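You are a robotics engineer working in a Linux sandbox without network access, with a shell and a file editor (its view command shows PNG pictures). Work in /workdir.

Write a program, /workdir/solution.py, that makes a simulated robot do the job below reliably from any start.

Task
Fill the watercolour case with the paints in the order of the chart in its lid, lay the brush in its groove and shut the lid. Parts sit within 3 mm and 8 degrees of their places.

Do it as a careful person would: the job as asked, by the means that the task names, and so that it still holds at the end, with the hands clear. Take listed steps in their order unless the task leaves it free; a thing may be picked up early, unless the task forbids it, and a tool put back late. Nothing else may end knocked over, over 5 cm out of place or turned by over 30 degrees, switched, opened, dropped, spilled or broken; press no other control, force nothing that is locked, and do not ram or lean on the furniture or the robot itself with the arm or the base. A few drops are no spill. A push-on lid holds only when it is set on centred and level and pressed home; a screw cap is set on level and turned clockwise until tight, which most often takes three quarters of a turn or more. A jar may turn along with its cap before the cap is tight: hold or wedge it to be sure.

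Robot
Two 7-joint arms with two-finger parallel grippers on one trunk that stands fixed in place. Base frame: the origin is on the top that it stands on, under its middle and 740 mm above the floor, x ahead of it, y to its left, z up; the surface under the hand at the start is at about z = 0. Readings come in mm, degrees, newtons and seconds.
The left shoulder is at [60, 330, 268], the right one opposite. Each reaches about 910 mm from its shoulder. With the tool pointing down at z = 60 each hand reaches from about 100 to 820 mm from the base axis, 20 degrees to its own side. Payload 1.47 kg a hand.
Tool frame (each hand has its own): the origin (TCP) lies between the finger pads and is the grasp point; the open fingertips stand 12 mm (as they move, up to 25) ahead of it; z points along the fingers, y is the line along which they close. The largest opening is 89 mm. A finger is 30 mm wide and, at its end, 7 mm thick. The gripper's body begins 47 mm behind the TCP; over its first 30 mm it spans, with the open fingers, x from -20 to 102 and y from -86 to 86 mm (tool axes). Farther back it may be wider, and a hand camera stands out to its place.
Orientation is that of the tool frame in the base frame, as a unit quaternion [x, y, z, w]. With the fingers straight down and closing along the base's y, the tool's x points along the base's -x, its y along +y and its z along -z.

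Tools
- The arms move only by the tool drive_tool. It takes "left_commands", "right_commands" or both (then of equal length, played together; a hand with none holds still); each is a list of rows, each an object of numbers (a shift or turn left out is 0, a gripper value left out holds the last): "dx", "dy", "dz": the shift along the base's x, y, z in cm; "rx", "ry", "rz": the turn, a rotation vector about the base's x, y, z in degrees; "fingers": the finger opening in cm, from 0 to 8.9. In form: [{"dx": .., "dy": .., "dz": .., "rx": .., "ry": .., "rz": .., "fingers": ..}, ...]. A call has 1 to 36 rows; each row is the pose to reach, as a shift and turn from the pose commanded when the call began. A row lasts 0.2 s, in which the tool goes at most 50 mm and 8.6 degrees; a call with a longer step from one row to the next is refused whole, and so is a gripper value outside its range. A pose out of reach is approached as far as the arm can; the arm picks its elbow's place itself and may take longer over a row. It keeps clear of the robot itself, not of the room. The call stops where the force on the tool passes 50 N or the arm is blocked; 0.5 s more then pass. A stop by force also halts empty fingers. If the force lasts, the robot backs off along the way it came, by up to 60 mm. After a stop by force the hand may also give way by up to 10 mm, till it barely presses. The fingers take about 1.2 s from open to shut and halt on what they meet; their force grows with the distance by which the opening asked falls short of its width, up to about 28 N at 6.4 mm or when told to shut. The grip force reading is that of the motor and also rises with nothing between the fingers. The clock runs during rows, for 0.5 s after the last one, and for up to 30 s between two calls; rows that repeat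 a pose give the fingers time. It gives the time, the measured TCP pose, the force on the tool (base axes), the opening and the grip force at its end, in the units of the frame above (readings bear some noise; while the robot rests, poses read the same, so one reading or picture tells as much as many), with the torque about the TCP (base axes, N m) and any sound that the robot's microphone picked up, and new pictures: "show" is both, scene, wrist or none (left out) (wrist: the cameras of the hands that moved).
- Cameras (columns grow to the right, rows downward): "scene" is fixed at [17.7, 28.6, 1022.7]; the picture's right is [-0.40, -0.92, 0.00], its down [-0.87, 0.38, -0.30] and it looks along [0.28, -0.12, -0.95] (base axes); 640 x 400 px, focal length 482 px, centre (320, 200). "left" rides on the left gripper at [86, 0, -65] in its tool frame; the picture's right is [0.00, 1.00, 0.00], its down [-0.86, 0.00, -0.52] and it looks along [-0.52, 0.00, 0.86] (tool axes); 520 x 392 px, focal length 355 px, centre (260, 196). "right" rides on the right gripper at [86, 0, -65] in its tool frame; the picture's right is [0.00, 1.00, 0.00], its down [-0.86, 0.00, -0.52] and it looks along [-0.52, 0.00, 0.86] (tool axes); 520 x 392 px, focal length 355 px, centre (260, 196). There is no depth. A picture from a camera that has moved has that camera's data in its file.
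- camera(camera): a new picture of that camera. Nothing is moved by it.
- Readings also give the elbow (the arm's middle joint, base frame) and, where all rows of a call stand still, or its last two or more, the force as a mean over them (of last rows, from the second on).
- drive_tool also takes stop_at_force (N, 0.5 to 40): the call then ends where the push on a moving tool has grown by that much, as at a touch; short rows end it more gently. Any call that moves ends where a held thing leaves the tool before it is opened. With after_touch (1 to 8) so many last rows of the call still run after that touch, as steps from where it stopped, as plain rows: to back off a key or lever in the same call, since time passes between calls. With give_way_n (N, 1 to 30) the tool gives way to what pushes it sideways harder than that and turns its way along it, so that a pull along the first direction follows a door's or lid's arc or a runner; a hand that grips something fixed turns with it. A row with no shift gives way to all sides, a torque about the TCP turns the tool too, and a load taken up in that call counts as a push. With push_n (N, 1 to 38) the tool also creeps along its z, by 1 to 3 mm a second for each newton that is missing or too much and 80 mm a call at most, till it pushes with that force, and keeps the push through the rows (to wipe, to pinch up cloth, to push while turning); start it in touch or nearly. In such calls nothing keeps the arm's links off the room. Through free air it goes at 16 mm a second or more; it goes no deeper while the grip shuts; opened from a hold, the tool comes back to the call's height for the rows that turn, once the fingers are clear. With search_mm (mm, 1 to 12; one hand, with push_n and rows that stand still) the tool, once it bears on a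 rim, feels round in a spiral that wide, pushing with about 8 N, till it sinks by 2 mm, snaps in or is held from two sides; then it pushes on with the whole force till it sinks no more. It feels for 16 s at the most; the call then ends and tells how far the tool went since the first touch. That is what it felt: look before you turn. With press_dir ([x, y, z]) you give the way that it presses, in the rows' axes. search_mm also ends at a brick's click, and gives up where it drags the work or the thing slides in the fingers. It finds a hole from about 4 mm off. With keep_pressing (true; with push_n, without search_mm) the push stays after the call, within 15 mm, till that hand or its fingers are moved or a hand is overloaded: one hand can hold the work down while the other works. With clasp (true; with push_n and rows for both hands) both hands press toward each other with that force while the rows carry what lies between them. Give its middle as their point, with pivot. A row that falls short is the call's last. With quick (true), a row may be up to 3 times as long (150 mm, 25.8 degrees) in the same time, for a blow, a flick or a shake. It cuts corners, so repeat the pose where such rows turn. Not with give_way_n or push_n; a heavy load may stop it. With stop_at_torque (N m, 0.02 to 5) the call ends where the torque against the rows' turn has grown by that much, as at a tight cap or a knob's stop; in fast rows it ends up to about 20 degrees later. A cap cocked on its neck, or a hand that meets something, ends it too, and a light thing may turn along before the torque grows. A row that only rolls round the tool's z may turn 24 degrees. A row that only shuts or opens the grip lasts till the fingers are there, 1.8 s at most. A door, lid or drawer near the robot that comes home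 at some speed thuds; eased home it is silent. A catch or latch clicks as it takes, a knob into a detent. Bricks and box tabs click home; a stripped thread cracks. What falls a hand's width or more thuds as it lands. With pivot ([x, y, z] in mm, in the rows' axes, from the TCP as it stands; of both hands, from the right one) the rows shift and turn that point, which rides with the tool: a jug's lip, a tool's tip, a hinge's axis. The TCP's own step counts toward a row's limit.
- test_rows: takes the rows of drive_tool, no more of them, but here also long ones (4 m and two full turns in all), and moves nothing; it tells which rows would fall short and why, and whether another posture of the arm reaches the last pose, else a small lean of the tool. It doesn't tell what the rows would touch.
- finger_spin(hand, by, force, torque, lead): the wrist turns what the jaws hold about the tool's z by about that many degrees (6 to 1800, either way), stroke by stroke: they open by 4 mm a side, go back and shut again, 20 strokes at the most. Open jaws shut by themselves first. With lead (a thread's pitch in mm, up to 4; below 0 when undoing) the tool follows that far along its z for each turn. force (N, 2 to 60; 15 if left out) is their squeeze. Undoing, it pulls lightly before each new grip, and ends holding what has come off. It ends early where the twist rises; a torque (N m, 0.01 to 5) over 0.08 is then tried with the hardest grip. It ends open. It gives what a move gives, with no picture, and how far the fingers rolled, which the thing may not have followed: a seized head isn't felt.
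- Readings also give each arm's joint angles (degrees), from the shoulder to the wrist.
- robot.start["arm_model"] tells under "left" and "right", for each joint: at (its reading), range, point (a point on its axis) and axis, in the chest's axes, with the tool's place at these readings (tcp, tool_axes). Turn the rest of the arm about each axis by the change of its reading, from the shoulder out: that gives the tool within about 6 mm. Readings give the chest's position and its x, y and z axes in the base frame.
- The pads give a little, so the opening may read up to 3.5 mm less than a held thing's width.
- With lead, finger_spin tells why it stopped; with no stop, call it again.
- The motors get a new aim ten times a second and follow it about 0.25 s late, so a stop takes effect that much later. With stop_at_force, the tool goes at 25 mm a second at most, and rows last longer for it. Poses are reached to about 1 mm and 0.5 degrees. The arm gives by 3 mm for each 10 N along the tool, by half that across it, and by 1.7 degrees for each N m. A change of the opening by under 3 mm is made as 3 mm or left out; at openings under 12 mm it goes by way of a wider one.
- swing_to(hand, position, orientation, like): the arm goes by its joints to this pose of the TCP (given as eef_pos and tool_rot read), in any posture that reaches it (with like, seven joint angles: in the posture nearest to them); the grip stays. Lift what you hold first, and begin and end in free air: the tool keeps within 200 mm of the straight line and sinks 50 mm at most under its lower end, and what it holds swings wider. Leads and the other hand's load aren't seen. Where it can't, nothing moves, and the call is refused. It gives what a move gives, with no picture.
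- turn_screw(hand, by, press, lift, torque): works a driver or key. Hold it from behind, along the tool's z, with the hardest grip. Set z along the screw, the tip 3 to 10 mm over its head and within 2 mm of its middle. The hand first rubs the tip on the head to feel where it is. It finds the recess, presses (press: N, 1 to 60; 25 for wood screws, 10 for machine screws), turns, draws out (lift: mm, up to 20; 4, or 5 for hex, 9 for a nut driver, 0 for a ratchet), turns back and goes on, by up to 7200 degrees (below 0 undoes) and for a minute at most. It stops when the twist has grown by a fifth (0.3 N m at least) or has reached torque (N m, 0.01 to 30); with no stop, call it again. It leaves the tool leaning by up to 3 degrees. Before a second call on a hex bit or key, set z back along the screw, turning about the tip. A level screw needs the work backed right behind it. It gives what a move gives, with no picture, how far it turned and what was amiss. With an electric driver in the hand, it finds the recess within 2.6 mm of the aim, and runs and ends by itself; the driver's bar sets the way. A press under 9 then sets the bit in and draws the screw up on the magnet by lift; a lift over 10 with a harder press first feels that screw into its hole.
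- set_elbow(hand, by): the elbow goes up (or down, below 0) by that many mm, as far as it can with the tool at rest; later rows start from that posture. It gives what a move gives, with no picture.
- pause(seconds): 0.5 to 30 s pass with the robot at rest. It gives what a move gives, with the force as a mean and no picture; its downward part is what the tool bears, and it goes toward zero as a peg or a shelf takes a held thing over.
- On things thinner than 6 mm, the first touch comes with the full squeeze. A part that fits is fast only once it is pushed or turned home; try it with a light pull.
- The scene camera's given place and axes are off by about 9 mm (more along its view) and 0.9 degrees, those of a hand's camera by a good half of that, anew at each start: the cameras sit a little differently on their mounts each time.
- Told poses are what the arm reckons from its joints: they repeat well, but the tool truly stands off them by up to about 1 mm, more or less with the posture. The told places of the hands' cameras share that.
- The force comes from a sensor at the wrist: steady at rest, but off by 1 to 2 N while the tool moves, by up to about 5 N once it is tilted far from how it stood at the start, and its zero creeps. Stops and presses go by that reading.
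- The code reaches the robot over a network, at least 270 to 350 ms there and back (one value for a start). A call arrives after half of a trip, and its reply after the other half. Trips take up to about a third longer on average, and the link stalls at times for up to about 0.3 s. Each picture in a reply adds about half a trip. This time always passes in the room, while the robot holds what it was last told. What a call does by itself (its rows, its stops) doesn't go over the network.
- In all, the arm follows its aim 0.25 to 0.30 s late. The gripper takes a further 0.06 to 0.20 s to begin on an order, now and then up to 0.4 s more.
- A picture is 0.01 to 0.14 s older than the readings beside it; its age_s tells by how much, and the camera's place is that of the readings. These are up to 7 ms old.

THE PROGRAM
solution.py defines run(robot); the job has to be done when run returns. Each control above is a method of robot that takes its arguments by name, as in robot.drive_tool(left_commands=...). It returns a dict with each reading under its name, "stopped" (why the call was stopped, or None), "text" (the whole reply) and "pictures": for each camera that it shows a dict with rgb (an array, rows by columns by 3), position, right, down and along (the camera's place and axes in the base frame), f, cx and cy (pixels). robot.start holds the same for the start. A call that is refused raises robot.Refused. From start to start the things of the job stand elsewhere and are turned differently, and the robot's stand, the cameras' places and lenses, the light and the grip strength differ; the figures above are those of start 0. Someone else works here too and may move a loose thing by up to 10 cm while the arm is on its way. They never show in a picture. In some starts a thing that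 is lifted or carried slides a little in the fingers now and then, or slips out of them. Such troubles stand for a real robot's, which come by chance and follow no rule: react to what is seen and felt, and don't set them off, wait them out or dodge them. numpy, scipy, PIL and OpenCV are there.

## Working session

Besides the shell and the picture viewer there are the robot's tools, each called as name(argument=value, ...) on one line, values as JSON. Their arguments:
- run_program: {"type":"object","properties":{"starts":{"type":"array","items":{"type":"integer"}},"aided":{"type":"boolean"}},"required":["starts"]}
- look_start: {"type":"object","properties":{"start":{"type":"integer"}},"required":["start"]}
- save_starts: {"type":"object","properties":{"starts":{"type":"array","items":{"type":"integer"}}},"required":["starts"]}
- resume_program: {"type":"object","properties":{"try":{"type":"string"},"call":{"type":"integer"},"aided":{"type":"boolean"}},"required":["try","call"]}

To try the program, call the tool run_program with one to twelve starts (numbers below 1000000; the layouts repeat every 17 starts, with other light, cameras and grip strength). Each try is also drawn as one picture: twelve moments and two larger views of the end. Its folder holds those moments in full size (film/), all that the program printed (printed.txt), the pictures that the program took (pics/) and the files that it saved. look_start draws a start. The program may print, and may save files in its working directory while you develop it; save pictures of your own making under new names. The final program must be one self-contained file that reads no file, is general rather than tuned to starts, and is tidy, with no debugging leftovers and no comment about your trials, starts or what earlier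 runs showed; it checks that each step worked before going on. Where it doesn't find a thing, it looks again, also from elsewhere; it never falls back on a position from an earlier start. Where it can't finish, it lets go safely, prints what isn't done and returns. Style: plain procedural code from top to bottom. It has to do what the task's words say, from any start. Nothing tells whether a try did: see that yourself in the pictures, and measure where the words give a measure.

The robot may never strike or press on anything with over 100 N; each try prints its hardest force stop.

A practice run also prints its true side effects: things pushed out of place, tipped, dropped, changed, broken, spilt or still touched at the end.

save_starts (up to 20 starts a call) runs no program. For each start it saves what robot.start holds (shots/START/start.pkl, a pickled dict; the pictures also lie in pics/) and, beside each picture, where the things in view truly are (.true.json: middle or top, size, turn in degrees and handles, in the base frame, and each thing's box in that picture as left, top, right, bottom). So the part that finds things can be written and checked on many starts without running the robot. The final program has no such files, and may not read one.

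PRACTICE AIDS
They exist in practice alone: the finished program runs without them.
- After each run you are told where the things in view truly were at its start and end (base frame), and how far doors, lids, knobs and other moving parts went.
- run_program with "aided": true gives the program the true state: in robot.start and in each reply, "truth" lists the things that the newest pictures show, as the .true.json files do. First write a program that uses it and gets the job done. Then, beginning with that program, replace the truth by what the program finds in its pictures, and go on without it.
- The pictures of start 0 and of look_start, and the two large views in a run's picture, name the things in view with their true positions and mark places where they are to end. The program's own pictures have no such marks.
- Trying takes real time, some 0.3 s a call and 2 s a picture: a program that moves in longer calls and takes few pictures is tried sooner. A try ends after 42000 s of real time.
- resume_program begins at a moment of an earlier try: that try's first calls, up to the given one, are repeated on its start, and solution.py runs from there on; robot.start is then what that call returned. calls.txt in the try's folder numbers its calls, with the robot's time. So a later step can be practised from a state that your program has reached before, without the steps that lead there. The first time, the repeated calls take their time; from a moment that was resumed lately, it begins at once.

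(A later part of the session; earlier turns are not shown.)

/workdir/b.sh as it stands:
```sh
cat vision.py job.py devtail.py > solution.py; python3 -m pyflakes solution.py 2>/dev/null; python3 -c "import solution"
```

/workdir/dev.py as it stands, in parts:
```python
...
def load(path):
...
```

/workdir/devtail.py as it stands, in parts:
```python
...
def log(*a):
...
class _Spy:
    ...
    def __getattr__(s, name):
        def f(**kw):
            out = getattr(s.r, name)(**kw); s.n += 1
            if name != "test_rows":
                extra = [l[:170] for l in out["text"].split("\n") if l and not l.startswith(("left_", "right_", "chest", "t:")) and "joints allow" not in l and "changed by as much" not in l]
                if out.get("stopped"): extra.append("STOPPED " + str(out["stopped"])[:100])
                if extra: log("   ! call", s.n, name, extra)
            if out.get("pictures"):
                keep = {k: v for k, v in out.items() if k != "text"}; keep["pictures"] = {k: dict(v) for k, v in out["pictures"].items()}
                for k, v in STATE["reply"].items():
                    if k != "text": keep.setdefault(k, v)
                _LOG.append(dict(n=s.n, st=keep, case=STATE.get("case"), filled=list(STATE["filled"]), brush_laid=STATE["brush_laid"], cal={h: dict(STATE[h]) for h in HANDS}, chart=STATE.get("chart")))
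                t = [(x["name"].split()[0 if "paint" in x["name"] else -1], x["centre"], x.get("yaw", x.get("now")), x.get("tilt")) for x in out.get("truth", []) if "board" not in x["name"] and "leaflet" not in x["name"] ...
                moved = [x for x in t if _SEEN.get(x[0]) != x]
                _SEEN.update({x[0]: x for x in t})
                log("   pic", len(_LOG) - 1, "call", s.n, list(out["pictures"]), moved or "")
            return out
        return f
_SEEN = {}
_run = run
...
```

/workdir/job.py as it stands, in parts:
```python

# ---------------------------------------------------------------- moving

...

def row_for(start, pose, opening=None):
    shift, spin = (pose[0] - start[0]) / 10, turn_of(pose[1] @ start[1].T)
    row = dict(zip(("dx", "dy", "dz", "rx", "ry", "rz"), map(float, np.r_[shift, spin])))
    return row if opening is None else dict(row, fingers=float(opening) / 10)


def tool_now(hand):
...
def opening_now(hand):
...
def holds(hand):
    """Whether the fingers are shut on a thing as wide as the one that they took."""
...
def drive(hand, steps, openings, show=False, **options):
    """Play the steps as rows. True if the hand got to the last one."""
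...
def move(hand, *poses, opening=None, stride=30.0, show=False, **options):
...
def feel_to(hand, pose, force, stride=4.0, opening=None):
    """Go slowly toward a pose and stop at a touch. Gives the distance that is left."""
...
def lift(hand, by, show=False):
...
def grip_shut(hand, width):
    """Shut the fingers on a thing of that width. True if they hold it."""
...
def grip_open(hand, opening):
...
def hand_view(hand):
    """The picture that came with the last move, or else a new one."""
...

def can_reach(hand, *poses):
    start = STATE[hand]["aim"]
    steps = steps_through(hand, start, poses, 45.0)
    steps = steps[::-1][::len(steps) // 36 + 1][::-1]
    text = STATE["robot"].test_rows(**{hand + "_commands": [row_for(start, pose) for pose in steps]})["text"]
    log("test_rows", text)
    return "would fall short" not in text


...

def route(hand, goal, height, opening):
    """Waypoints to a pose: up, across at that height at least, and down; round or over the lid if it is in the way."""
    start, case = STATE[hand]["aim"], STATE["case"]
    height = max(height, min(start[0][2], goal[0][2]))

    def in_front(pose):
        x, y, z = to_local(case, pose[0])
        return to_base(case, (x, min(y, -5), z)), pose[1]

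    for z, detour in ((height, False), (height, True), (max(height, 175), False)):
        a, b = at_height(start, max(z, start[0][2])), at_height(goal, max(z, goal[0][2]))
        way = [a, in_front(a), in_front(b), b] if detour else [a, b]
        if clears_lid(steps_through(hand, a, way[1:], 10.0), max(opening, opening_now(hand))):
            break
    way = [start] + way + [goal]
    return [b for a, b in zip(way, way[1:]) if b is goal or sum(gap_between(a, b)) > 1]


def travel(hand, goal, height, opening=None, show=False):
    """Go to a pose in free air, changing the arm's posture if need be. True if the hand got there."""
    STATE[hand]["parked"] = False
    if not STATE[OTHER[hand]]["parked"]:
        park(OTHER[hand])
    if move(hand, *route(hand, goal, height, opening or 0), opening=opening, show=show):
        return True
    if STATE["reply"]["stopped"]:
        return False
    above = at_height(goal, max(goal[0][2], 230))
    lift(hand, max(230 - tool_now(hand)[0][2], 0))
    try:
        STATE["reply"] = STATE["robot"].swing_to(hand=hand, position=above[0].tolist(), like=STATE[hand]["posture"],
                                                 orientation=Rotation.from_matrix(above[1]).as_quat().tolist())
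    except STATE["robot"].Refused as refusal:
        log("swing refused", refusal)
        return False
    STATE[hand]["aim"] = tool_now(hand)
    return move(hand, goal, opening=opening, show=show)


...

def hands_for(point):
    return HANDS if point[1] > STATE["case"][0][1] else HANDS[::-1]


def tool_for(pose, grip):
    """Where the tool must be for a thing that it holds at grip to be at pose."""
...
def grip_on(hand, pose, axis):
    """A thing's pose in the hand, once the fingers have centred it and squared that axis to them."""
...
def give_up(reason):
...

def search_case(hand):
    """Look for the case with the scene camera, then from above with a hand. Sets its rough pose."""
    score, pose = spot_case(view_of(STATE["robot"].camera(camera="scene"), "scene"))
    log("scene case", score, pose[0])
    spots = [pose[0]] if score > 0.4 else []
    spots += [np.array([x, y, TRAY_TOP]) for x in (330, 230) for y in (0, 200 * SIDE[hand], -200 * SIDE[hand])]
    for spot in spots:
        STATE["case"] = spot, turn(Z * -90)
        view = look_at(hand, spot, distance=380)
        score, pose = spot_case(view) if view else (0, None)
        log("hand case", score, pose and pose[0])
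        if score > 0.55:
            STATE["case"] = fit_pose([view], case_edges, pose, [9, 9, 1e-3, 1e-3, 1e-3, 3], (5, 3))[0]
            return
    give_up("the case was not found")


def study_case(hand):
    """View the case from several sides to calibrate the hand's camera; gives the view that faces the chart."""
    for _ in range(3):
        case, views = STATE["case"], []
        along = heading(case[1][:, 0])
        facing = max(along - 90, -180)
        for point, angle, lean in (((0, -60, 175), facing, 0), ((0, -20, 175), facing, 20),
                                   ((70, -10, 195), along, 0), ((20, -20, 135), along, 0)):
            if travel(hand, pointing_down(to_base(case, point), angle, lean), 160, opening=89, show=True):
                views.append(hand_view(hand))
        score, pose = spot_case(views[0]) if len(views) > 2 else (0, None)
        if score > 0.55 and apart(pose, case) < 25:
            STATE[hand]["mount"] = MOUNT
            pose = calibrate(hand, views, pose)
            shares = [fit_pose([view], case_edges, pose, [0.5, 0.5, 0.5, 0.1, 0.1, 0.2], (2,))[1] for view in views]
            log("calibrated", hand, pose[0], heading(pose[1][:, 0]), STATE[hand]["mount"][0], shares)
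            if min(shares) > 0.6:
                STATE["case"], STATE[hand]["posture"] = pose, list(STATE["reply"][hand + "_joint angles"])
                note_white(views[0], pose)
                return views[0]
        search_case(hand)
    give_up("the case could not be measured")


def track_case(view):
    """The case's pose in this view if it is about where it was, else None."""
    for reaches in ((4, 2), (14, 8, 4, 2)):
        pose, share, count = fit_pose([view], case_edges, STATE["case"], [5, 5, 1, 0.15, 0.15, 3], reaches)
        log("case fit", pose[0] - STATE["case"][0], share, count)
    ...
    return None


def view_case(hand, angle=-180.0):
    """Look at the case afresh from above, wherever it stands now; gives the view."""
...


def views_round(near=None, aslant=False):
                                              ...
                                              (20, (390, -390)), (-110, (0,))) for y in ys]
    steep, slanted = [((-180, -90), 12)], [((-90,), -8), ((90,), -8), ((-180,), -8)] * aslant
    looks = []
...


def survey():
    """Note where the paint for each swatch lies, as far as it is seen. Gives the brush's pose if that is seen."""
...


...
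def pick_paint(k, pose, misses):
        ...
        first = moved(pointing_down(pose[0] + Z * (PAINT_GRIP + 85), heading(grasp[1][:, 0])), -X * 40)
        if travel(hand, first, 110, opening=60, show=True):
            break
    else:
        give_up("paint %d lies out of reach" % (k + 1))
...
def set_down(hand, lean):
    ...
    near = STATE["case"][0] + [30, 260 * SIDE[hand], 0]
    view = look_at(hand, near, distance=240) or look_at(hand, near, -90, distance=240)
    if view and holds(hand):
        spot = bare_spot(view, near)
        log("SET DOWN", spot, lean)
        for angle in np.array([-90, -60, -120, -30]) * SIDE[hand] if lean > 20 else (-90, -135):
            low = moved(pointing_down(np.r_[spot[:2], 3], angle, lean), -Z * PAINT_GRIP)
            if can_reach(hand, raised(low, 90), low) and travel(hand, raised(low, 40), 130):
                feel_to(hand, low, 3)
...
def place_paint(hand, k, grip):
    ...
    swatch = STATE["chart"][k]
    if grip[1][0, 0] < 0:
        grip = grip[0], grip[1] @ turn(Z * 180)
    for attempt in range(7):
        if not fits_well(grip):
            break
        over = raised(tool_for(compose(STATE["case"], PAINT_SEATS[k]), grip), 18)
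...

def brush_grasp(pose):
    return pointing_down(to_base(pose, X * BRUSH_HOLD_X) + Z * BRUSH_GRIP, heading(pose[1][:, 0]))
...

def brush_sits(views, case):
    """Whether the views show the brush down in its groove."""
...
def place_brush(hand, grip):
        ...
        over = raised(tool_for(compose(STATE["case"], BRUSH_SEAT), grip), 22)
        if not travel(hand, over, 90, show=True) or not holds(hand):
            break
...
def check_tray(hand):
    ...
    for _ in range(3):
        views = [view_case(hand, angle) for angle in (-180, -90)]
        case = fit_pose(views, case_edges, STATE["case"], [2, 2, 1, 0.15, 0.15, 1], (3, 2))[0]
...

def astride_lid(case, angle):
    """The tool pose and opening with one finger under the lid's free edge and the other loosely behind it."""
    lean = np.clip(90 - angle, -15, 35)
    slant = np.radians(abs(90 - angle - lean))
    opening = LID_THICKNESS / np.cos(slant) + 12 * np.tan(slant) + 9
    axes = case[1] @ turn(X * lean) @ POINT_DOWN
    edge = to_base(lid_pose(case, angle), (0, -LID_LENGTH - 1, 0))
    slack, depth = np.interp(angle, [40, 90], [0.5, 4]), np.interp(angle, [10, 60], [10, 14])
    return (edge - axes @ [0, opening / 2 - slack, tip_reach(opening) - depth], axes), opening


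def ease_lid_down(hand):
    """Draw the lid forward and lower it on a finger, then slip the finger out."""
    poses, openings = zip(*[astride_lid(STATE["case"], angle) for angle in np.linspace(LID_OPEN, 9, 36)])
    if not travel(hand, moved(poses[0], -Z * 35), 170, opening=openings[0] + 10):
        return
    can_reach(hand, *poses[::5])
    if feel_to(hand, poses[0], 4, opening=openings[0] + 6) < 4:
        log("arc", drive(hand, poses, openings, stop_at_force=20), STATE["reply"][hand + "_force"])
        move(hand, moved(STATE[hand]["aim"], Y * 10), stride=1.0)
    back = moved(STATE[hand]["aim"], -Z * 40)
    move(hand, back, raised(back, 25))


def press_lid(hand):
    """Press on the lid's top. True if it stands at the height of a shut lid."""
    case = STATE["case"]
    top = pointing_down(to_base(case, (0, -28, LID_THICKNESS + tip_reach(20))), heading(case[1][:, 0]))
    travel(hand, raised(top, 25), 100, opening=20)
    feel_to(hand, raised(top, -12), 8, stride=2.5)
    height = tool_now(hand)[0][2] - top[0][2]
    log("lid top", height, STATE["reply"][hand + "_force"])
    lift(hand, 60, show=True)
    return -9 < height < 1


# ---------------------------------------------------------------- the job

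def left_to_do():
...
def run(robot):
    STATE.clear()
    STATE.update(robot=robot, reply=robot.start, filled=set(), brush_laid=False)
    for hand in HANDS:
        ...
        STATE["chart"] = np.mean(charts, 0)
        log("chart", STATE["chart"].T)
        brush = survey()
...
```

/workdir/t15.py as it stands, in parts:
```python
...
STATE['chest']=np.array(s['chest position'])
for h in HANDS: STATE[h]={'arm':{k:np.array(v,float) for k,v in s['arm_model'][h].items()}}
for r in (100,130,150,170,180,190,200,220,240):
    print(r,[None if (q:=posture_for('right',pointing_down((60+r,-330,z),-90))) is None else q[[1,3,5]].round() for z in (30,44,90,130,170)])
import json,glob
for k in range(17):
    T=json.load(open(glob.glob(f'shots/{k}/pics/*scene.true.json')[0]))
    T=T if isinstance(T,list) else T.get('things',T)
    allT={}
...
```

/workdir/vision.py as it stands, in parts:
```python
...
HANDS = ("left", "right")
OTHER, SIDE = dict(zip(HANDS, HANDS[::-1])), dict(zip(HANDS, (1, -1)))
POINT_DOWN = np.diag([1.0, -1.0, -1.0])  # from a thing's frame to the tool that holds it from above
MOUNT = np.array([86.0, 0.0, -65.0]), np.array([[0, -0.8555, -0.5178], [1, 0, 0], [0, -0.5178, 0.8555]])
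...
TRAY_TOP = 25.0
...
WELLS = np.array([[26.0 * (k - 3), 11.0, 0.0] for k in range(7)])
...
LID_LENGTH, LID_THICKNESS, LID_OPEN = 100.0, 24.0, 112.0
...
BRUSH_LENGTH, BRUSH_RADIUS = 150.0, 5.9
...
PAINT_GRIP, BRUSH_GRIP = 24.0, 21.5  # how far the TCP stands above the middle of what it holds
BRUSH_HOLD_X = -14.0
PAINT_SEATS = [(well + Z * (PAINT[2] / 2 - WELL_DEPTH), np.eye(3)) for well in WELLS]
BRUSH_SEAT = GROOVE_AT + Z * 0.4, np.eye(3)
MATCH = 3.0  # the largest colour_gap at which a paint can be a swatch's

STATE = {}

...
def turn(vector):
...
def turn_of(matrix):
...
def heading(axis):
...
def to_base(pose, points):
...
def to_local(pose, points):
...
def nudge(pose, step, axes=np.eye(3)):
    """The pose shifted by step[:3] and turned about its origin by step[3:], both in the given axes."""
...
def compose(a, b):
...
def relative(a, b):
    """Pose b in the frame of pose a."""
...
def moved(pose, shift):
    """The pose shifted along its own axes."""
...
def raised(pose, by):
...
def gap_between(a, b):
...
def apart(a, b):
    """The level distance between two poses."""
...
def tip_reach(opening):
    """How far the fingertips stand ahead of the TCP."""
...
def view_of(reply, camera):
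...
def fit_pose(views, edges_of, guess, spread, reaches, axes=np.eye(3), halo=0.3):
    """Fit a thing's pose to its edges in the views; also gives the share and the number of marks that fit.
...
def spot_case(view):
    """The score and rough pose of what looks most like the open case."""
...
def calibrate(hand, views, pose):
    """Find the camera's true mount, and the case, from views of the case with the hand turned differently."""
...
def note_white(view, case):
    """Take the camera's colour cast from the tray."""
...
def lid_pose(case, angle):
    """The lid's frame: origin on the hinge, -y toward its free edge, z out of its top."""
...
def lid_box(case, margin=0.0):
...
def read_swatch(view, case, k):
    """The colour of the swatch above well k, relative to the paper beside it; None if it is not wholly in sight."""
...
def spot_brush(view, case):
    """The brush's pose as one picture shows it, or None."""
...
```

View /workdir/v/m2.png

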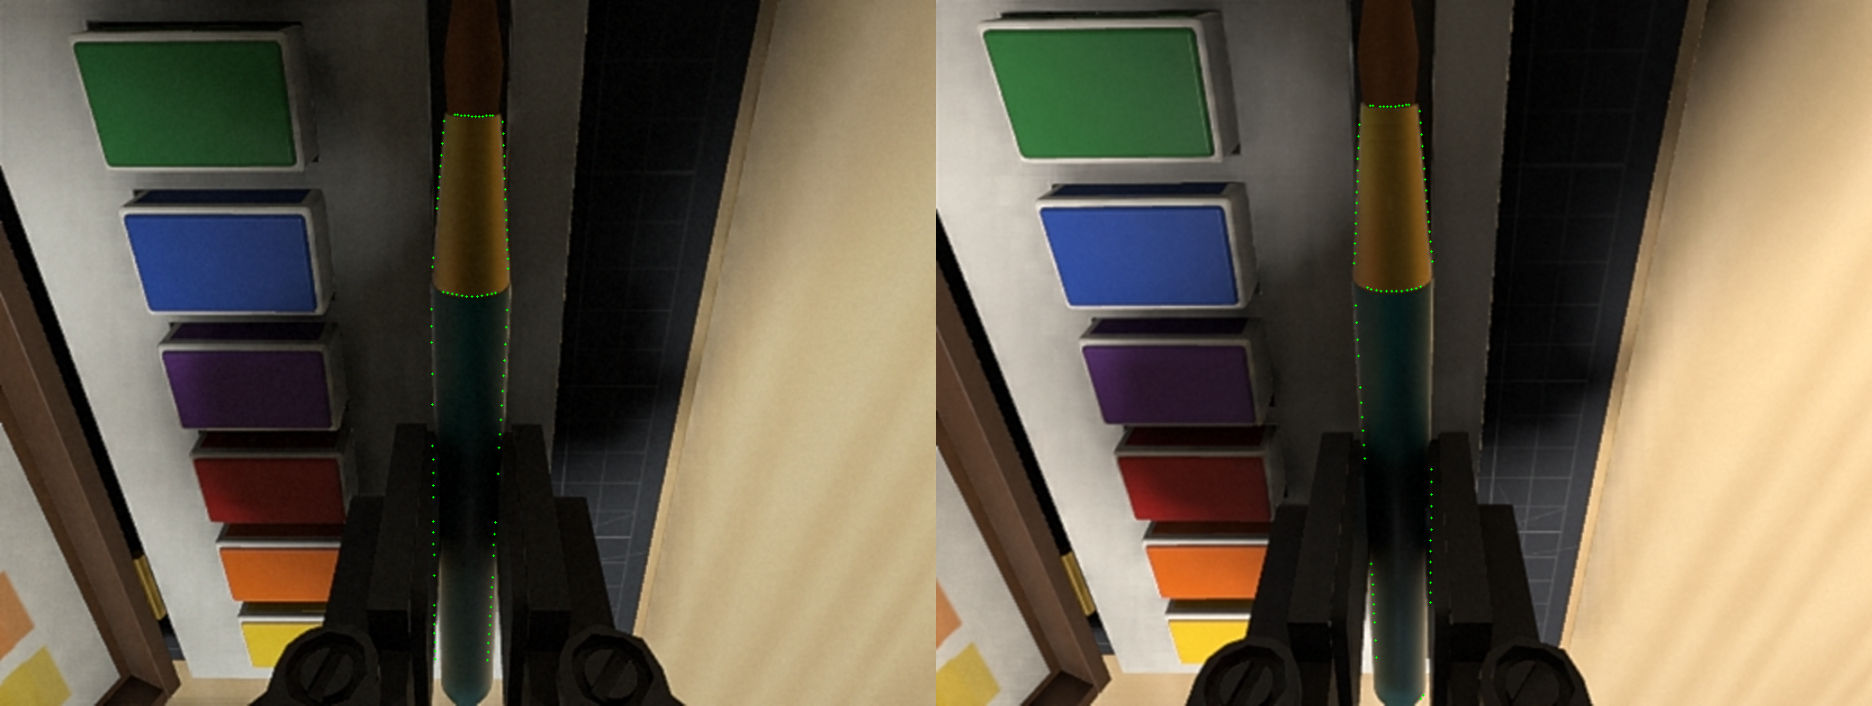

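```bash
cd /workdir; python3 - <<'E'
s=open('job.py').read()
def swap(a,b,new):
    global s
    i=s.index(a); j=s.index(b,i)
    s=s[:i]+new+s[j:]
def rep(a,b):
    global s
    assert s.count(a)==1,(s.count(a),a)
    s=s.replace(a,b)

swap('# ---------------------------------------------------------------- moving','def row_for','''# ---------------------------------------------------------------- the arms

def wrap(angle):
    return (angle + 180) % 360 - 180


def pointing_down(point, angle, lean=0.0):
    """A tool pose with the camera toward that heading; leaning lifts the camera, so it looks more steeply down."""
    return np.array(point, float), turn(Z * angle) @ turn(-Y * lean) @ POINT_DOWN


def flipped(pose):
    return pose[0], pose[1] @ turn(Z * 180)


def bearing(hand, point):
    """The heading from the shoulder to a point."""
    return heading(point - STATE["chest"] - STATE[hand]["arm"]["point"][0])


def twist_of(hand, pose):
    """How far the wrist is turned at that pose; it cannot pass through a half turn."""
    return wrap(heading(pose[1][:, 1]) + 90 - bearing(hand, pose[0]))


def arm_at(hand, joints):
    """The tool's pose at these joint angles, and each joint's point and axis."""
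    arm, frame, links = STATE[hand]["arm"], (STATE["chest"], np.eye(3)), []
    for point, axis, angle in zip(arm["point"], arm["axis"], joints - arm["at"]):
        links.append((to_base(frame, point), frame[1] @ axis))
        spin = turn(axis * angle)
        frame = compose(frame, (point - spin @ point, spin))
    return compose(frame, (arm["tcp"], arm["tool_axes"].T)), links


def posture_for(hand, pose, fold=MOST_FOLD):
    """The joint angles that reach a pose with the elbow upright, folded no more than fold, or None."""
    arm = STATE[hand]["arm"]
    signs = arm["axis"][:, 2]
    joints = np.array([bearing(hand, pose[0]) * signs[0], 0, 0, 115, 0, 65, twist_of(hand, pose) * signs[6]])
    for _ in range(25):
        tool, links = arm_at(hand, joints)
        error = np.r_[(pose[0] - tool[0]) / 5, turn_of(pose[1] @ tool[1].T)]
        if np.abs(error).max() < 0.05:
            room = np.minimum(joints - arm["range"][:, 0], arm["range"][:, 1] - joints)
            return joints if np.delete(room, 3).min() > 20 and 35 < joints[3] < fold else None
        moves = np.array([np.r_[np.radians(np.cross(axis, tool[0] - point)) / 5, axis] for point, axis in links])
        step = np.linalg.lstsq(np.delete(moves, 2, 0).T, error, rcond=1e-3)[0]
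        joints = joints + np.insert(step / max(1, np.abs(step).max() / 25), 2, 0)
    return None


def hand_points(opening):
    """Points on the outside of the fingers, their links, the gripper's body and the camera, in the tool frame."""
    half, tip = opening / 2, tip_reach(opening)
    blocks = [((-15, 0, 15), (-half - 8, 0, half + 8), (tip + 10, tip)),
              ((-15, 15), (-half - 15, half + 15), (tip - 15, tip - 35)),
              ((-12, 12), (-55 - 0.7 * half, 55 + 0.7 * half), (tip - 62, tip - 76)),
              ((-22, 10, 40), (-52, -26, 0, 26, 52), (-47, -75)),
              ((-40, 0, 40), (-50, 0, 50), (-105, -140, -200)),
              ((55, 70, 86, 102), (-17, 0, 17), (-47, -65, -85))]
    if opening < 15:
        blocks.append((range(-90, 91, 15), (0,), (BRUSH_GRIP,)))
    return np.array([(x, y, z) for xs, ys, zs in blocks for x in xs for y in ys for z in zs], float)


def within_reach(hand, pose, fold=MOST_FOLD + 10):
    """Whether the arm gets to a pose, with the hand short of the leaflet and the walls that close in on the work."""
    x, y, z = (to_base(pose, hand_points(60)) - STATE["middle"] * [1, 1, 0]).T
    return (x + np.abs(y) < 590).all() and (x < 195 + 0.6 * z).all() and posture_for(hand, pose, fold) is not None


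def clears_lid(poses, opening, margin=6.0):
    lid, low, high = lid_box(STATE["case"], margin)
    points = to_local(lid, np.concatenate([to_base(pose, hand_points(opening)) for pose in poses]))
    return not ((points > low) & (points < high)).all(1).any()


# ---------------------------------------------------------------- moving

def steps_through(hand, start, poses, stride):
    """Poses from start through the given ones, close enough together to be rows."""
    steps = []
    for goal in poses:
        a, b = (bearing(hand, pose[0]) + twist_of(hand, pose) for pose in (start, goal))
        lean = turn(-Z * a) @ start[1]
        tilt = turn_of(turn(-Z * b) @ goal[1] @ lean.T)
        count = max(1, np.linalg.norm(goal[0] - start[0]) / stride, (abs(b - a) + np.linalg.norm(tilt)) / 7.5)
        for f in np.linspace(0, 1, int(np.ceil(count)) + 1)[1:]:
            steps.append((start[0] + f * (goal[0] - start[0]), turn(Z * (a + f * (b - a))) @ turn(f * tilt) @ lean))
        start = goal
    return steps


''')
swap('def can_reach','def route','')
swap('def travel','def hands_for','''def swing(hand, pose):
    """Take the arm by its joints to a pose, with the elbow upright. True if it went."""
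    joints = posture_for(hand, pose)
    if joints is None:
        return False
    try:
        STATE["reply"] = STATE["robot"].swing_to(hand=hand, position=pose[0].tolist(), like=joints.tolist(),
                                                 orientation=Rotation.from_matrix(pose[1]).as_quat().tolist())
    except STATE["robot"].Refused as refusal:
        log("swing refused", refusal)
        return False
    STATE[hand]["aim"] = pose if gap_between(pose, tool_now(hand))[0] < 2 else tool_now(hand)
    return not STATE["reply"]["stopped"]


def follow(hand, poses, opening=None, show=False):
    """Go through the poses piece by piece, righting the elbow, which drifts aside as the wrist turns."""
    steps = steps_through(hand, STATE[hand]["aim"], poses, 30.0)
    while steps:
        start, held = STATE[hand]["aim"], holds(hand)
        askew = not -8 < STATE["reply"][hand + "_joint angles"][2] < 25
        if askew and start[0][2] > 78 and clears_lid([start], opening_now(hand), 12):
            swing(hand, start)
        count = 1
        while count < len(steps) and abs(twist_of(hand, steps[count]) - twist_of(hand, start)) < 40:
            count += 1
        part, steps = steps[:count], steps[count:]
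        last = show and not steps
        if not drive(hand, part + part[-1:] * last, [opening] * (count + last), last):
            if STATE["reply"]["stopped"] and holds(hand) == held:
                move(hand, start)
            return False
    return True


def travel(hand, goal, height, opening=None, show=False):
    """Go to a pose through free air, with the other hand out of the way. True if the hand got there."""
    if not within_reach(hand, goal):
        return False
    if not STATE[OTHER[hand]]["parked"]:
        park(OTHER[hand])
    STATE[hand]["parked"] = False
    return follow(hand, route(hand, goal, height, opening or 0), opening, show)


def park(hand):
    """Take a hand to its own side, out of the other's way."""
    spot = STATE["middle"] * [1, 1, 0] + [60, 320 * SIDE[hand], 185]
    follow(hand, route(hand, pointing_down(spot, bearing(hand, spot) - 60), 140, 0))
    STATE[hand]["parked"] = True


def viewpoint(hand, point, angle, distance, lean):
    """The tool pose that has a point in the picture's middle, as near to that heading as the wrist allows."""
    way = bearing(hand, point)
    axes = pointing_down(point, way + np.clip(wrap(angle - way), -140, 140), lean)[1]
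    return point - distance * (axes @ MOUNT[1])[:, 2] - axes @ MOUNT[0], axes


def look_at(hand, point, angle=180.0, distance=290.0, lean=12.0):
    """A view with that point in its middle, or None if the hand cannot get there."""
    goal = viewpoint(hand, point, angle, distance, lean)
    return hand_view(hand) if travel(hand, goal, 150, None if holds(hand) else 89, show=True) else None


def lengthwise(hand):
    """The heading along the case that the hand's wrist takes with ease."""
    angle = heading(STATE["case"][1][:, 0])
    return angle if abs(wrap(angle - bearing(hand, STATE["case"][0]))) < 145 else angle + 180


''')

swap('def search_case','def track_case','''def search_case(hand):
    """Look for the case with the scene camera, then from above with a hand. Sets its rough pose."""
    score, pose = spot_case(view_of(STATE["robot"].camera(camera="scene"), "scene"))
    log("scene case", score, pose[0])
    spots = [pose[0]] if score > 0.4 else []
    spots += [np.array([x, y, TRAY_TOP]) for x in (300, 220) for y in (0, 150 * SIDE[hand], -150 * SIDE[hand])]
    for spot in spots:
        STATE["case"] = spot, turn(Z * -90)
        if "chart" not in STATE:
            STATE["middle"] = spot
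        view = look_at(hand, spot, distance=360)
        score, pose = spot_case(view) if view else (0, None)
        log("hand case", score, pose and pose[0])
        if score > 0.55:
            STATE["case"] = fit_pose([view], case_edges, pose, [9, 9, 1e-3, 1e-3, 1e-3, 3], (5, 3))[0]
            return
    give_up("the case was not found")


def study_case(hand):
    """View the case from several sides to calibrate the hand's camera. Gives the chart's colours."""
    for least_share in (0.82, 0.72, 0.62):
        case, along = STATE["case"], lengthwise(hand)
        facing = heading(-case[1][:, 1])
        looks = (((0, 45, 45), facing, 265, 3), ((0, -40, 0), facing, 250, 20),
                 ((0, -10, 0), along, 300, 0), ((0, -20, 0), along, 230, 0))
        views = [view for point, *way in looks for view in [look_at(hand, to_base(case, point), *way)] if view]
        score, pose = spot_case(views[0]) if len(views) > 2 else (0, None)
        if score > 0.5 and apart(pose, case) < 30:
            pose = calibrate(hand, views, pose)
            shares = [fit_pose([view], case_edges, pose, [0.5, 0.5, 0.5, 0.1, 0.1, 0.2], (2,))[1] for view in views]
            log("calibrated", hand, pose[0], heading(pose[1][:, 0]), STATE[hand]["mount"][0], shares)
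            note_white(views[0], pose)
            readings = [[read_swatch(view, pose, k) for view in views] for k in range(len(WELLS))]
            log("swatches in sight", [[int(c is not None) for c in colours] for colours in readings])
            readings = [[colour for colour in colours if colour is not None] for colours in readings]
            if min(shares) > least_share and all(readings):
                STATE["case"], STATE["middle"] = pose, pose[0]
                return [colours[0] for colours in readings]
        search_case(hand)
    give_up("the case could not be measured")


''')
rep('def view_case(hand, angle=-180.0):','def view_case(hand, angle=180.0):')
swap('    steep, slanted =','def survey','''    steep, slanted = [(180, 12)], [(-90, -8), (90, -8), (180, -8)] * aslant
    looks = []
    if near is not None:
        spots.sort(key=lambda spot: np.linalg.norm(spot - near))
        looks = [(np.r_[near[:2], TRAY_TOP], way) for way in steep + slanted]
    looks += [(spot, way) for way in steep + slanted[:2] for spot in spots]
    for spot, (angle, lean) in looks:
        hand = hands_for(spot)[0]
        view = look_at(hand, spot, angle, lean=lean) or look_at(hand, spot, -90, lean=lean)
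        if view:
            yield view


''')
rep('''        if travel(hand, first, 110, opening=60, show=True):
            break
''','''        if within_reach(hand, grasp) and travel(hand, first, 110, opening=60, show=True):
            break
''')
rep('''    view = look_at(hand, near, distance=240) or look_at(hand, near, -90, distance=240)
''','''    view = look_at(hand, near, distance=240)
''')
rep('''np.array([-90, -60, -120, -30]) * SIDE[hand] if lean > 20 else (-90, -135):''','''np.array([-90, -60, -120, -30]) * SIDE[hand] if lean > 20 else (-90, 90):''')
rep('''            if can_reach(hand, raised(low, 90), low) and travel(hand, raised(low, 40), 130):''','''            if within_reach(hand, low, MOST_FOLD) and travel(hand, raised(low, 40), 130):''')
rep('''    if grip[1][0, 0] < 0:
        grip = grip[0], grip[1] @ turn(Z * 180)
    for attempt''','''    if grip[1][0, 0] < 0:
        grip = flipped(grip)
    if not within_reach(hand, tool_for(compose(STATE["case"], PAINT_SEATS[k]), grip)):
        grip = flipped(grip)
    for attempt''')

swap('def brush_grasp','def brush_sits','''def brush_grasp(pose, style):
    """The tool pose for the brush; the style says which end the camera is over and how far the hand is rolled."""
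    end, roll = style
    tool = pointing_down(to_base(pose, X * BRUSH_HOLD_X[end]), heading(pose[1][:, 0]) + 180 * (end == "butt"))
    return moved((tool[0], tool[1] @ turn(X * roll)), -Z * BRUSH_GRIP)


def pick_brush(pose):
    """Take the brush by its handle. Gives the hand and the grip; or None and its pose if it is seen elsewhere."""
    seat = compose(STATE["case"], BRUSH_SEAT)
    for hand, style in [(hand, (end, roll)) for hand in hands_for(pose[0]) for end in ("tip", "butt")
                        for roll in (0, 7, -7, 14, -14, 22, -22)]:
        grasp = brush_grasp(pose, style)
        if (within_reach(hand, grasp, MOST_FOLD - 2) and within_reach(hand, brush_grasp(seat, (style[0], 0)))
                and travel(hand, moved(grasp, (15, -20 * np.sign(grasp[1][0, 1]) * -1, -110)), 130, 70, show=True)):
            break
    else:
        give_up("the brush lies out of reach")
    views = [hand_view(hand)]
    seen = spot_brush(views[0], STATE["case"]) or pose
    if apart(seen, pose) > 15 or gap_between(brush_grasp(seen, style), grasp)[1] > 15:
        return None, seen
    move(hand, moved(brush_grasp(seen, style), (10, 0, -45)), opening=60, show=True)
    views.append(hand_view(hand))
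    pose, share, count = fit_pose(views, brush_edges, seen, [5, 5, 10, 1e-3, 4, 3], (14, 8, 4, 2), seen[1], halo=1.0)
    log("brush fit", style, pose[0], heading(pose[1][:, 0]), pose[1][2, 0] * 57.3, share, count)
    if share < 0.55:
        return None, None
    grasp = brush_grasp(pose, style)
    move(hand, moved(grasp, -Z * 16), opening=26)
    left = feel_to(hand, grasp, 5)
    log("brush left", left)
    if left < 3.5 and grip_shut(hand, 2 * BRUSH_RADIUS):
        return hand, grip_on(hand, pose, 1)
    grip_open(hand, 26)
    lift(hand, 45)
    return None, None


def measure_brush(view, grip):
    """Where the held brush sits between the fingers; it may have slid or swung since it was taken."""
    tool, best = view["tool"], (0.4, grip)
    for swing_by, handicap in [(0, 0.0)] + [(angle, 0.08) for angle in (4, -4, 9, -9, 16, -16, 26, -26)]:
        guess = compose(tool, compose((Z * BRUSH_GRIP, turn(Y * swing_by)), (grip[0] - Z * BRUSH_GRIP, grip[1])))
        spread = [6, 0.5, 1.5, 1e-3, 3, 0.3] if swing_by else [6, 0.5, 0.3, 1e-3, 0.5, 0.3]
        pose, share, count = fit_pose([view], brush_edges, guess, spread, (20, 12, 6, 3, 2), tool[1], halo=1.0)
        log("brush grip", relative(tool, pose)[0], turn_of(relative(tool, pose)[1] @ POINT_DOWN), share, count)
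        best = max(best, (share - handicap, relative(tool, pose)), key=lambda fit: fit[0])
    return best[1]


''')
rep("-20 * np.sign(grasp[1][0, 1]) * -1","30 * np.sign(grasp[1][0, 1])")
rep('''        if not travel(hand, over, 90, show=True) or not holds(hand):''','''        if not travel(hand, over, 135, show=True) or not holds(hand):''')
rep('''for angle in (-180, -90)]''','''for angle in (180, lengthwise(hand))]''')

swap('def astride_lid','# ---------------------------------------------------------------- the job','''def astride_lid(case, angle):
    """The tool pose and opening with one finger under the lid's free edge and the other loosely behind it."""
    lean = np.clip(90 - angle, -15, 35)
    slant = np.radians(abs(90 - angle - lean))
    opening = LID_THICKNESS / np.cos(slant) + 12 * np.tan(slant) + 9
    axes = case[1] @ turn(X * lean) @ POINT_DOWN
    edge = to_base(lid_pose(case, angle), (0, -LID_LENGTH - 1, 0))
    slack, depth = np.interp(angle, [40, 90], [0.5, 4]), np.interp(angle, [10, 60], [10, 14])
    return (edge - axes @ [0, opening / 2 - slack, tip_reach(opening) - depth], axes), opening


def ease_lid_down(hand):
    """Draw the lid forward and lower it on a finger, then slip the finger out."""
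    arc, openings = zip(*[astride_lid(STATE["case"], angle) for angle in np.linspace(LID_OPEN, 9, 36)])
    outward = arc[-1][1][:, 1]
    ways = [way for way in (arc, [flipped(pose) for pose in arc]) if all(within_reach(hand, p) for p in way[::7])]
    if not ways or not travel(hand, moved(ways[0][0], -Z * 35), 170, opening=openings[0] + 10):
        return
    if feel_to(hand, ways[0][0], 4, opening=openings[0] + 6) < 4:
        log("arc", drive(hand, ways[0], openings, stop_at_force=20), STATE["reply"][hand + "_force"])
        move(hand, nudge(STATE[hand]["aim"], np.r_[10 * outward, 0, 0, 0]), stride=1.0)
    back = moved(STATE[hand]["aim"], -Z * 40)
    move(hand, back, raised(back, 25))


def press_lid(hand):
    """Press on the lid's top. True if it stands at the height of a shut lid."""
    top = pointing_down(to_base(STATE["case"], (0, -28, LID_THICKNESS + tip_reach(20))), lengthwise(hand))
    if not travel(hand, raised(top, 25), 100, opening=20):
        return False
    feel_to(hand, raised(top, -12), 8, stride=2.5)
    height = tool_now(hand)[0][2] - top[0][2]
    log("lid top", height, STATE["reply"][hand + "_force"])
    lift(hand, 60, show=True)
    return -9 < height < 1


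''')
swap('    STATE.update(robot=robot','        log("chart"','''    STATE.update(robot=robot, reply=robot.start, chest=np.array(robot.start["chest position"], float),
                 filled=set(), brush_laid=False)
    for hand in HANDS:
        arm = {name: np.array(value, float) for name, value in robot.start["arm_model"][hand].items()}
        STATE[hand] = {"arm": arm, "mount": MOUNT, "white": np.ones(3, np.float32), "aim": tool_now(hand),
                       "parked": True, "load": None}
    try:
        search_case("left")
        STATE["chart"] = np.mean([study_case(hand) for hand in HANDS], 0)
''')
open('job.py','w').write(s)
v=open('vision.py').read()
v=v.replace('BRUSH_HOLD_X = -14.0\n','BRUSH_HOLD_X = {"tip": -14.0, "butt": 0.0}  # where it is held, by the end that the camera is over\n')
v=v.replace('''can be a swatch's
''','''can be a swatch's
MOST_FOLD = 179.0  # the elbow's stop; by swinging the elbow aside the arm reaches a little nearer still
''')
open('vision.py','w').write(v)
d=open('devtail.py').read()
d=d.replace('''                if extra: log(''','''                for h in HANDS:
                    q = out.get(h + "_joint angles")
                    if q and q != _Q.get(h):
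                        if name == "swing_to" or not -22 < q[2] < 40 or abs(q[6]) > 158 or q[3] > 179: extra.append("%s q %s" % (h, np.round(q).astype(int)))
                        _Q[h] = q
                extra = [l for l in extra if l != "taken" and "changed by as much" not in l]
                if extra: log(''').replace("_SEEN = {}","_SEEN = {}; _Q = {}")
open('devtail.py','w').write(d)
E
grep -n "can_reach\|posture\"\]\|def swing\|swing" job.py | head -40; sh b.sh
```

```text
193:def swing(hand, pose):
199:        STATE["reply"] = STATE["robot"].swing_to(hand=hand, position=pose[0].tolist(), like=joints.tolist(),
202:        log("swing refused", refusal)
215:            swing(hand, start)
480:def swing_of(grip):
488:    return abs(grip[1][1, 1]) > 0.9 and abs(swing_of(grip)) < 18
494:    for slides, swings in (([0], [0]), (np.arange(-8, 8.1, 2), np.arange(-50, 51, 10))):
495:        guesses = [compose(tool, nudge(grip, np.array([x, 0, z, 0, swing, 0])))
496:                   for x in slides for z in slides for swing in swings]
579:        set_down(hand, np.clip(swing_of(grip), -20, 58))
642:    for swing_by, handicap in [(0, 0.0)] + [(angle, 0.08) for angle in (4, -4, 9, -9, 16, -16, 26, -26)]:
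643:        guess = compose(tool, compose((Z * BRUSH_GRIP, turn(Y * swing_by)), (grip[0] - Z * BRUSH_GRIP, grip[1])))
644:        spread = [6, 0.5, 1.5, 1e-3, 3, 0.3] if swing_by else [6, 0.5, 0.3, 1e-3, 0.5, 0.3]
```

```bash
cd /workdir; sed -i 's/^def swing(hand, pose):/def swing_arm(hand, pose):/; s/^            swing(hand, start)/            swing_arm(hand, start)/; s/swing_by/swing/g' job.py; sh b.sh; cat > t18.py <<'E'
exec(open('h.py').read())
import json,glob
for k in range(17):
    s=pickle.load(open(f'shots/{k}/start.pkl','rb'))
    STATE['chest']=np.array(s['chest position'])
    for h in HANDS: STATE[h]={'arm':{n:np.array(v,float) for n,v in s['arm_model'][h].items()}}
    T={}
    for f in glob.glob(f'shots/{k}/pics/*.true.json'):
        t=json.load(open(f)); t=t if isinstance(t,list) else t.get('things',t)
        for x in t: T[x['name']]=x
    c=T['watercolour case']; case=STATE['case']=(np.array([*c['centre'][:2],25.]),turn(Z*c['yaw'])); STATE['middle']=case[0]
    out=[]
    for hand in HANDS:
        along=lengthwise(hand); facing=heading(-case[1][:,1])
        looks = (((0, 45, 45), facing, 265, 3), ((0, -40, 0), facing, 250, 20), ((0, -10, 0), along, 300, 0), ((0, -20, 0), along, 230, 0),((0,0,0),180,360,12),((0,0,0),180,260,12),((0,0,0),along,260,12))
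        P=[viewpoint(hand,to_base(case,p),*w) for p,*w in looks]
        out.append(''.join(str(int(within_reach(hand,p,179))+2*(not clears_lid([p],89))) for p in P))
        arc=[astride_lid(case,a)[0] for a in np.linspace(112,9,36)]
        out.append([int(all(within_reach(hand,p) for p in w[::7])) for w in (arc,[flipped(p) for p in arc])])
        out.append(''.join(str(int(within_reach(hand,pointing_down(to_base(case,w)+Z*27,c['yaw'])))) for w in WELLS))
    b=T['travel brush']; pose=np.array(b['centre'],float),turn(Z*b['yaw']); seat=compose(case,BRUSH_SEAT)
    st=[(hand,(e,r)) for hand in hands_for(pose[0]) for e in ('tip','butt') for r in (0,7,-7,14,-14,22,-22) if within_reach(hand,brush_grasp(pose,(e,r)),177) and within_reach(hand,brush_grasp(seat,(e,0)))]
    mid=case[0]
    spots=[mid+[x,y,0] for x,ys in ((40,(255,-255)),(0,(0,)),(-90,(200,-200)),(130,(200,-200)),(20,(390,-390)),(-110,(0,))) for y in ys]
    sv=[''.join(str(int(within_reach(hands_for(p)[0],viewpoint(hands_for(p)[0],p,a,290,l)))) for p in spots) for a,l in ((180,12),(-90,-8),(90,-8))]
    print(k,out,st[:1],sv)
E
python3 t18.py
```

```text
0 ['1111111', [1, 0], '1111111', '1111111', [0, 1], '1111111'] [('right', ('tip', -7))] ['1111111111', '1111111101', '1111111011']
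1 ['1111111', [1, 0], '1111111', '1111111', [0, 1], '1111111'] [('right', ('tip', -7))] ['1111111111', '1111111101', '1111111011']
2 ['1111111', [1, 0], '1111111', '1111111', [0, 1], '1111111'] [('right', ('tip', -7))] ['1111111111', '1111111101', '1111111011']
3 ['1111111', [1, 0], '1111111', '1111111', [0, 1], '1111111'] [('right', ('tip', -7))] ['1111111111', '1111111101', '1111111011']
4 ['1111111', [1, 0], '1111111', '1111111', [0, 1], '1111111'] [('right', ('tip', -7))] ['1111111111', '1111111101', '1111111011']
5 ['1111111', [1, 0], '1111111', '1111111', [0, 1], '1111111'] [('right', ('tip', -7))] ['1111111111', '1111111101', '1111111011']
6 ['1111111', [1, 0], '1111111', '1111111', [0, 1], '1111111'] [('right', ('tip', -7))] ['1111111111', '1111111101', '1111111011']
7 ['1111111', [1, 0], '1111111', '1111111', [0, 1], '1111111'] [('right', ('tip', -7))] ['1111111111', '1111111101', '1111111011']
8 ['1111111', [1, 0], '1111111', '1111111', [0, 1], '1111111'] [('right', ('tip', -7))] ['1111111111', '1111111101', '1111111011']
9 ['1111111', [1, 0], '1111111', '1111111', [0, 1], '1111111'] [('right', ('tip', -7))] ['1111111111', '1111111101', '1111111011']
10 ['1111111', [1, 0], '1111111', '1111111', [0, 1], '1111111'] [('right', ('tip', -7))] ['1111111111', '1111111101', '1111111011']
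11 ['1111111', [1, 0], '1111111', '1111111', [0, 1], '1111111'] [('right', ('tip', -7))] ['1111111111', '1111111101', '1111111011']
12 ['1111111', [1, 0], '1111111', '1111111', [0, 1], '1111111'] [('right', ('tip', -7))] ['1111111111', '1111111101', '1111111011']
13 ['1111111', [1, 0], '1111111', '1111111', [0, 1], '1111111'] [('right', ('tip', -14))] ['1111111111', '1111111101', '1111111011']
14 ['1111111', [1, 0], '1111111', '1111111', [0, 1], '1111111'] [('right', ('tip', -7))] ['1111111111', '1111111101', '1111111011']
15 ['1111111', [1, 0], '1111111', '1111111', [0, 1], '0000000'] [('right', ('butt', 0))] ['1111111111', '1111111101', '1111111011']
16 ['1111111', [1, 0], '1111111', '1111111', [0, 1], '1111111'] [('right', ('tip', 0))] ['1111111111', '1111111101', '1111111011']
```

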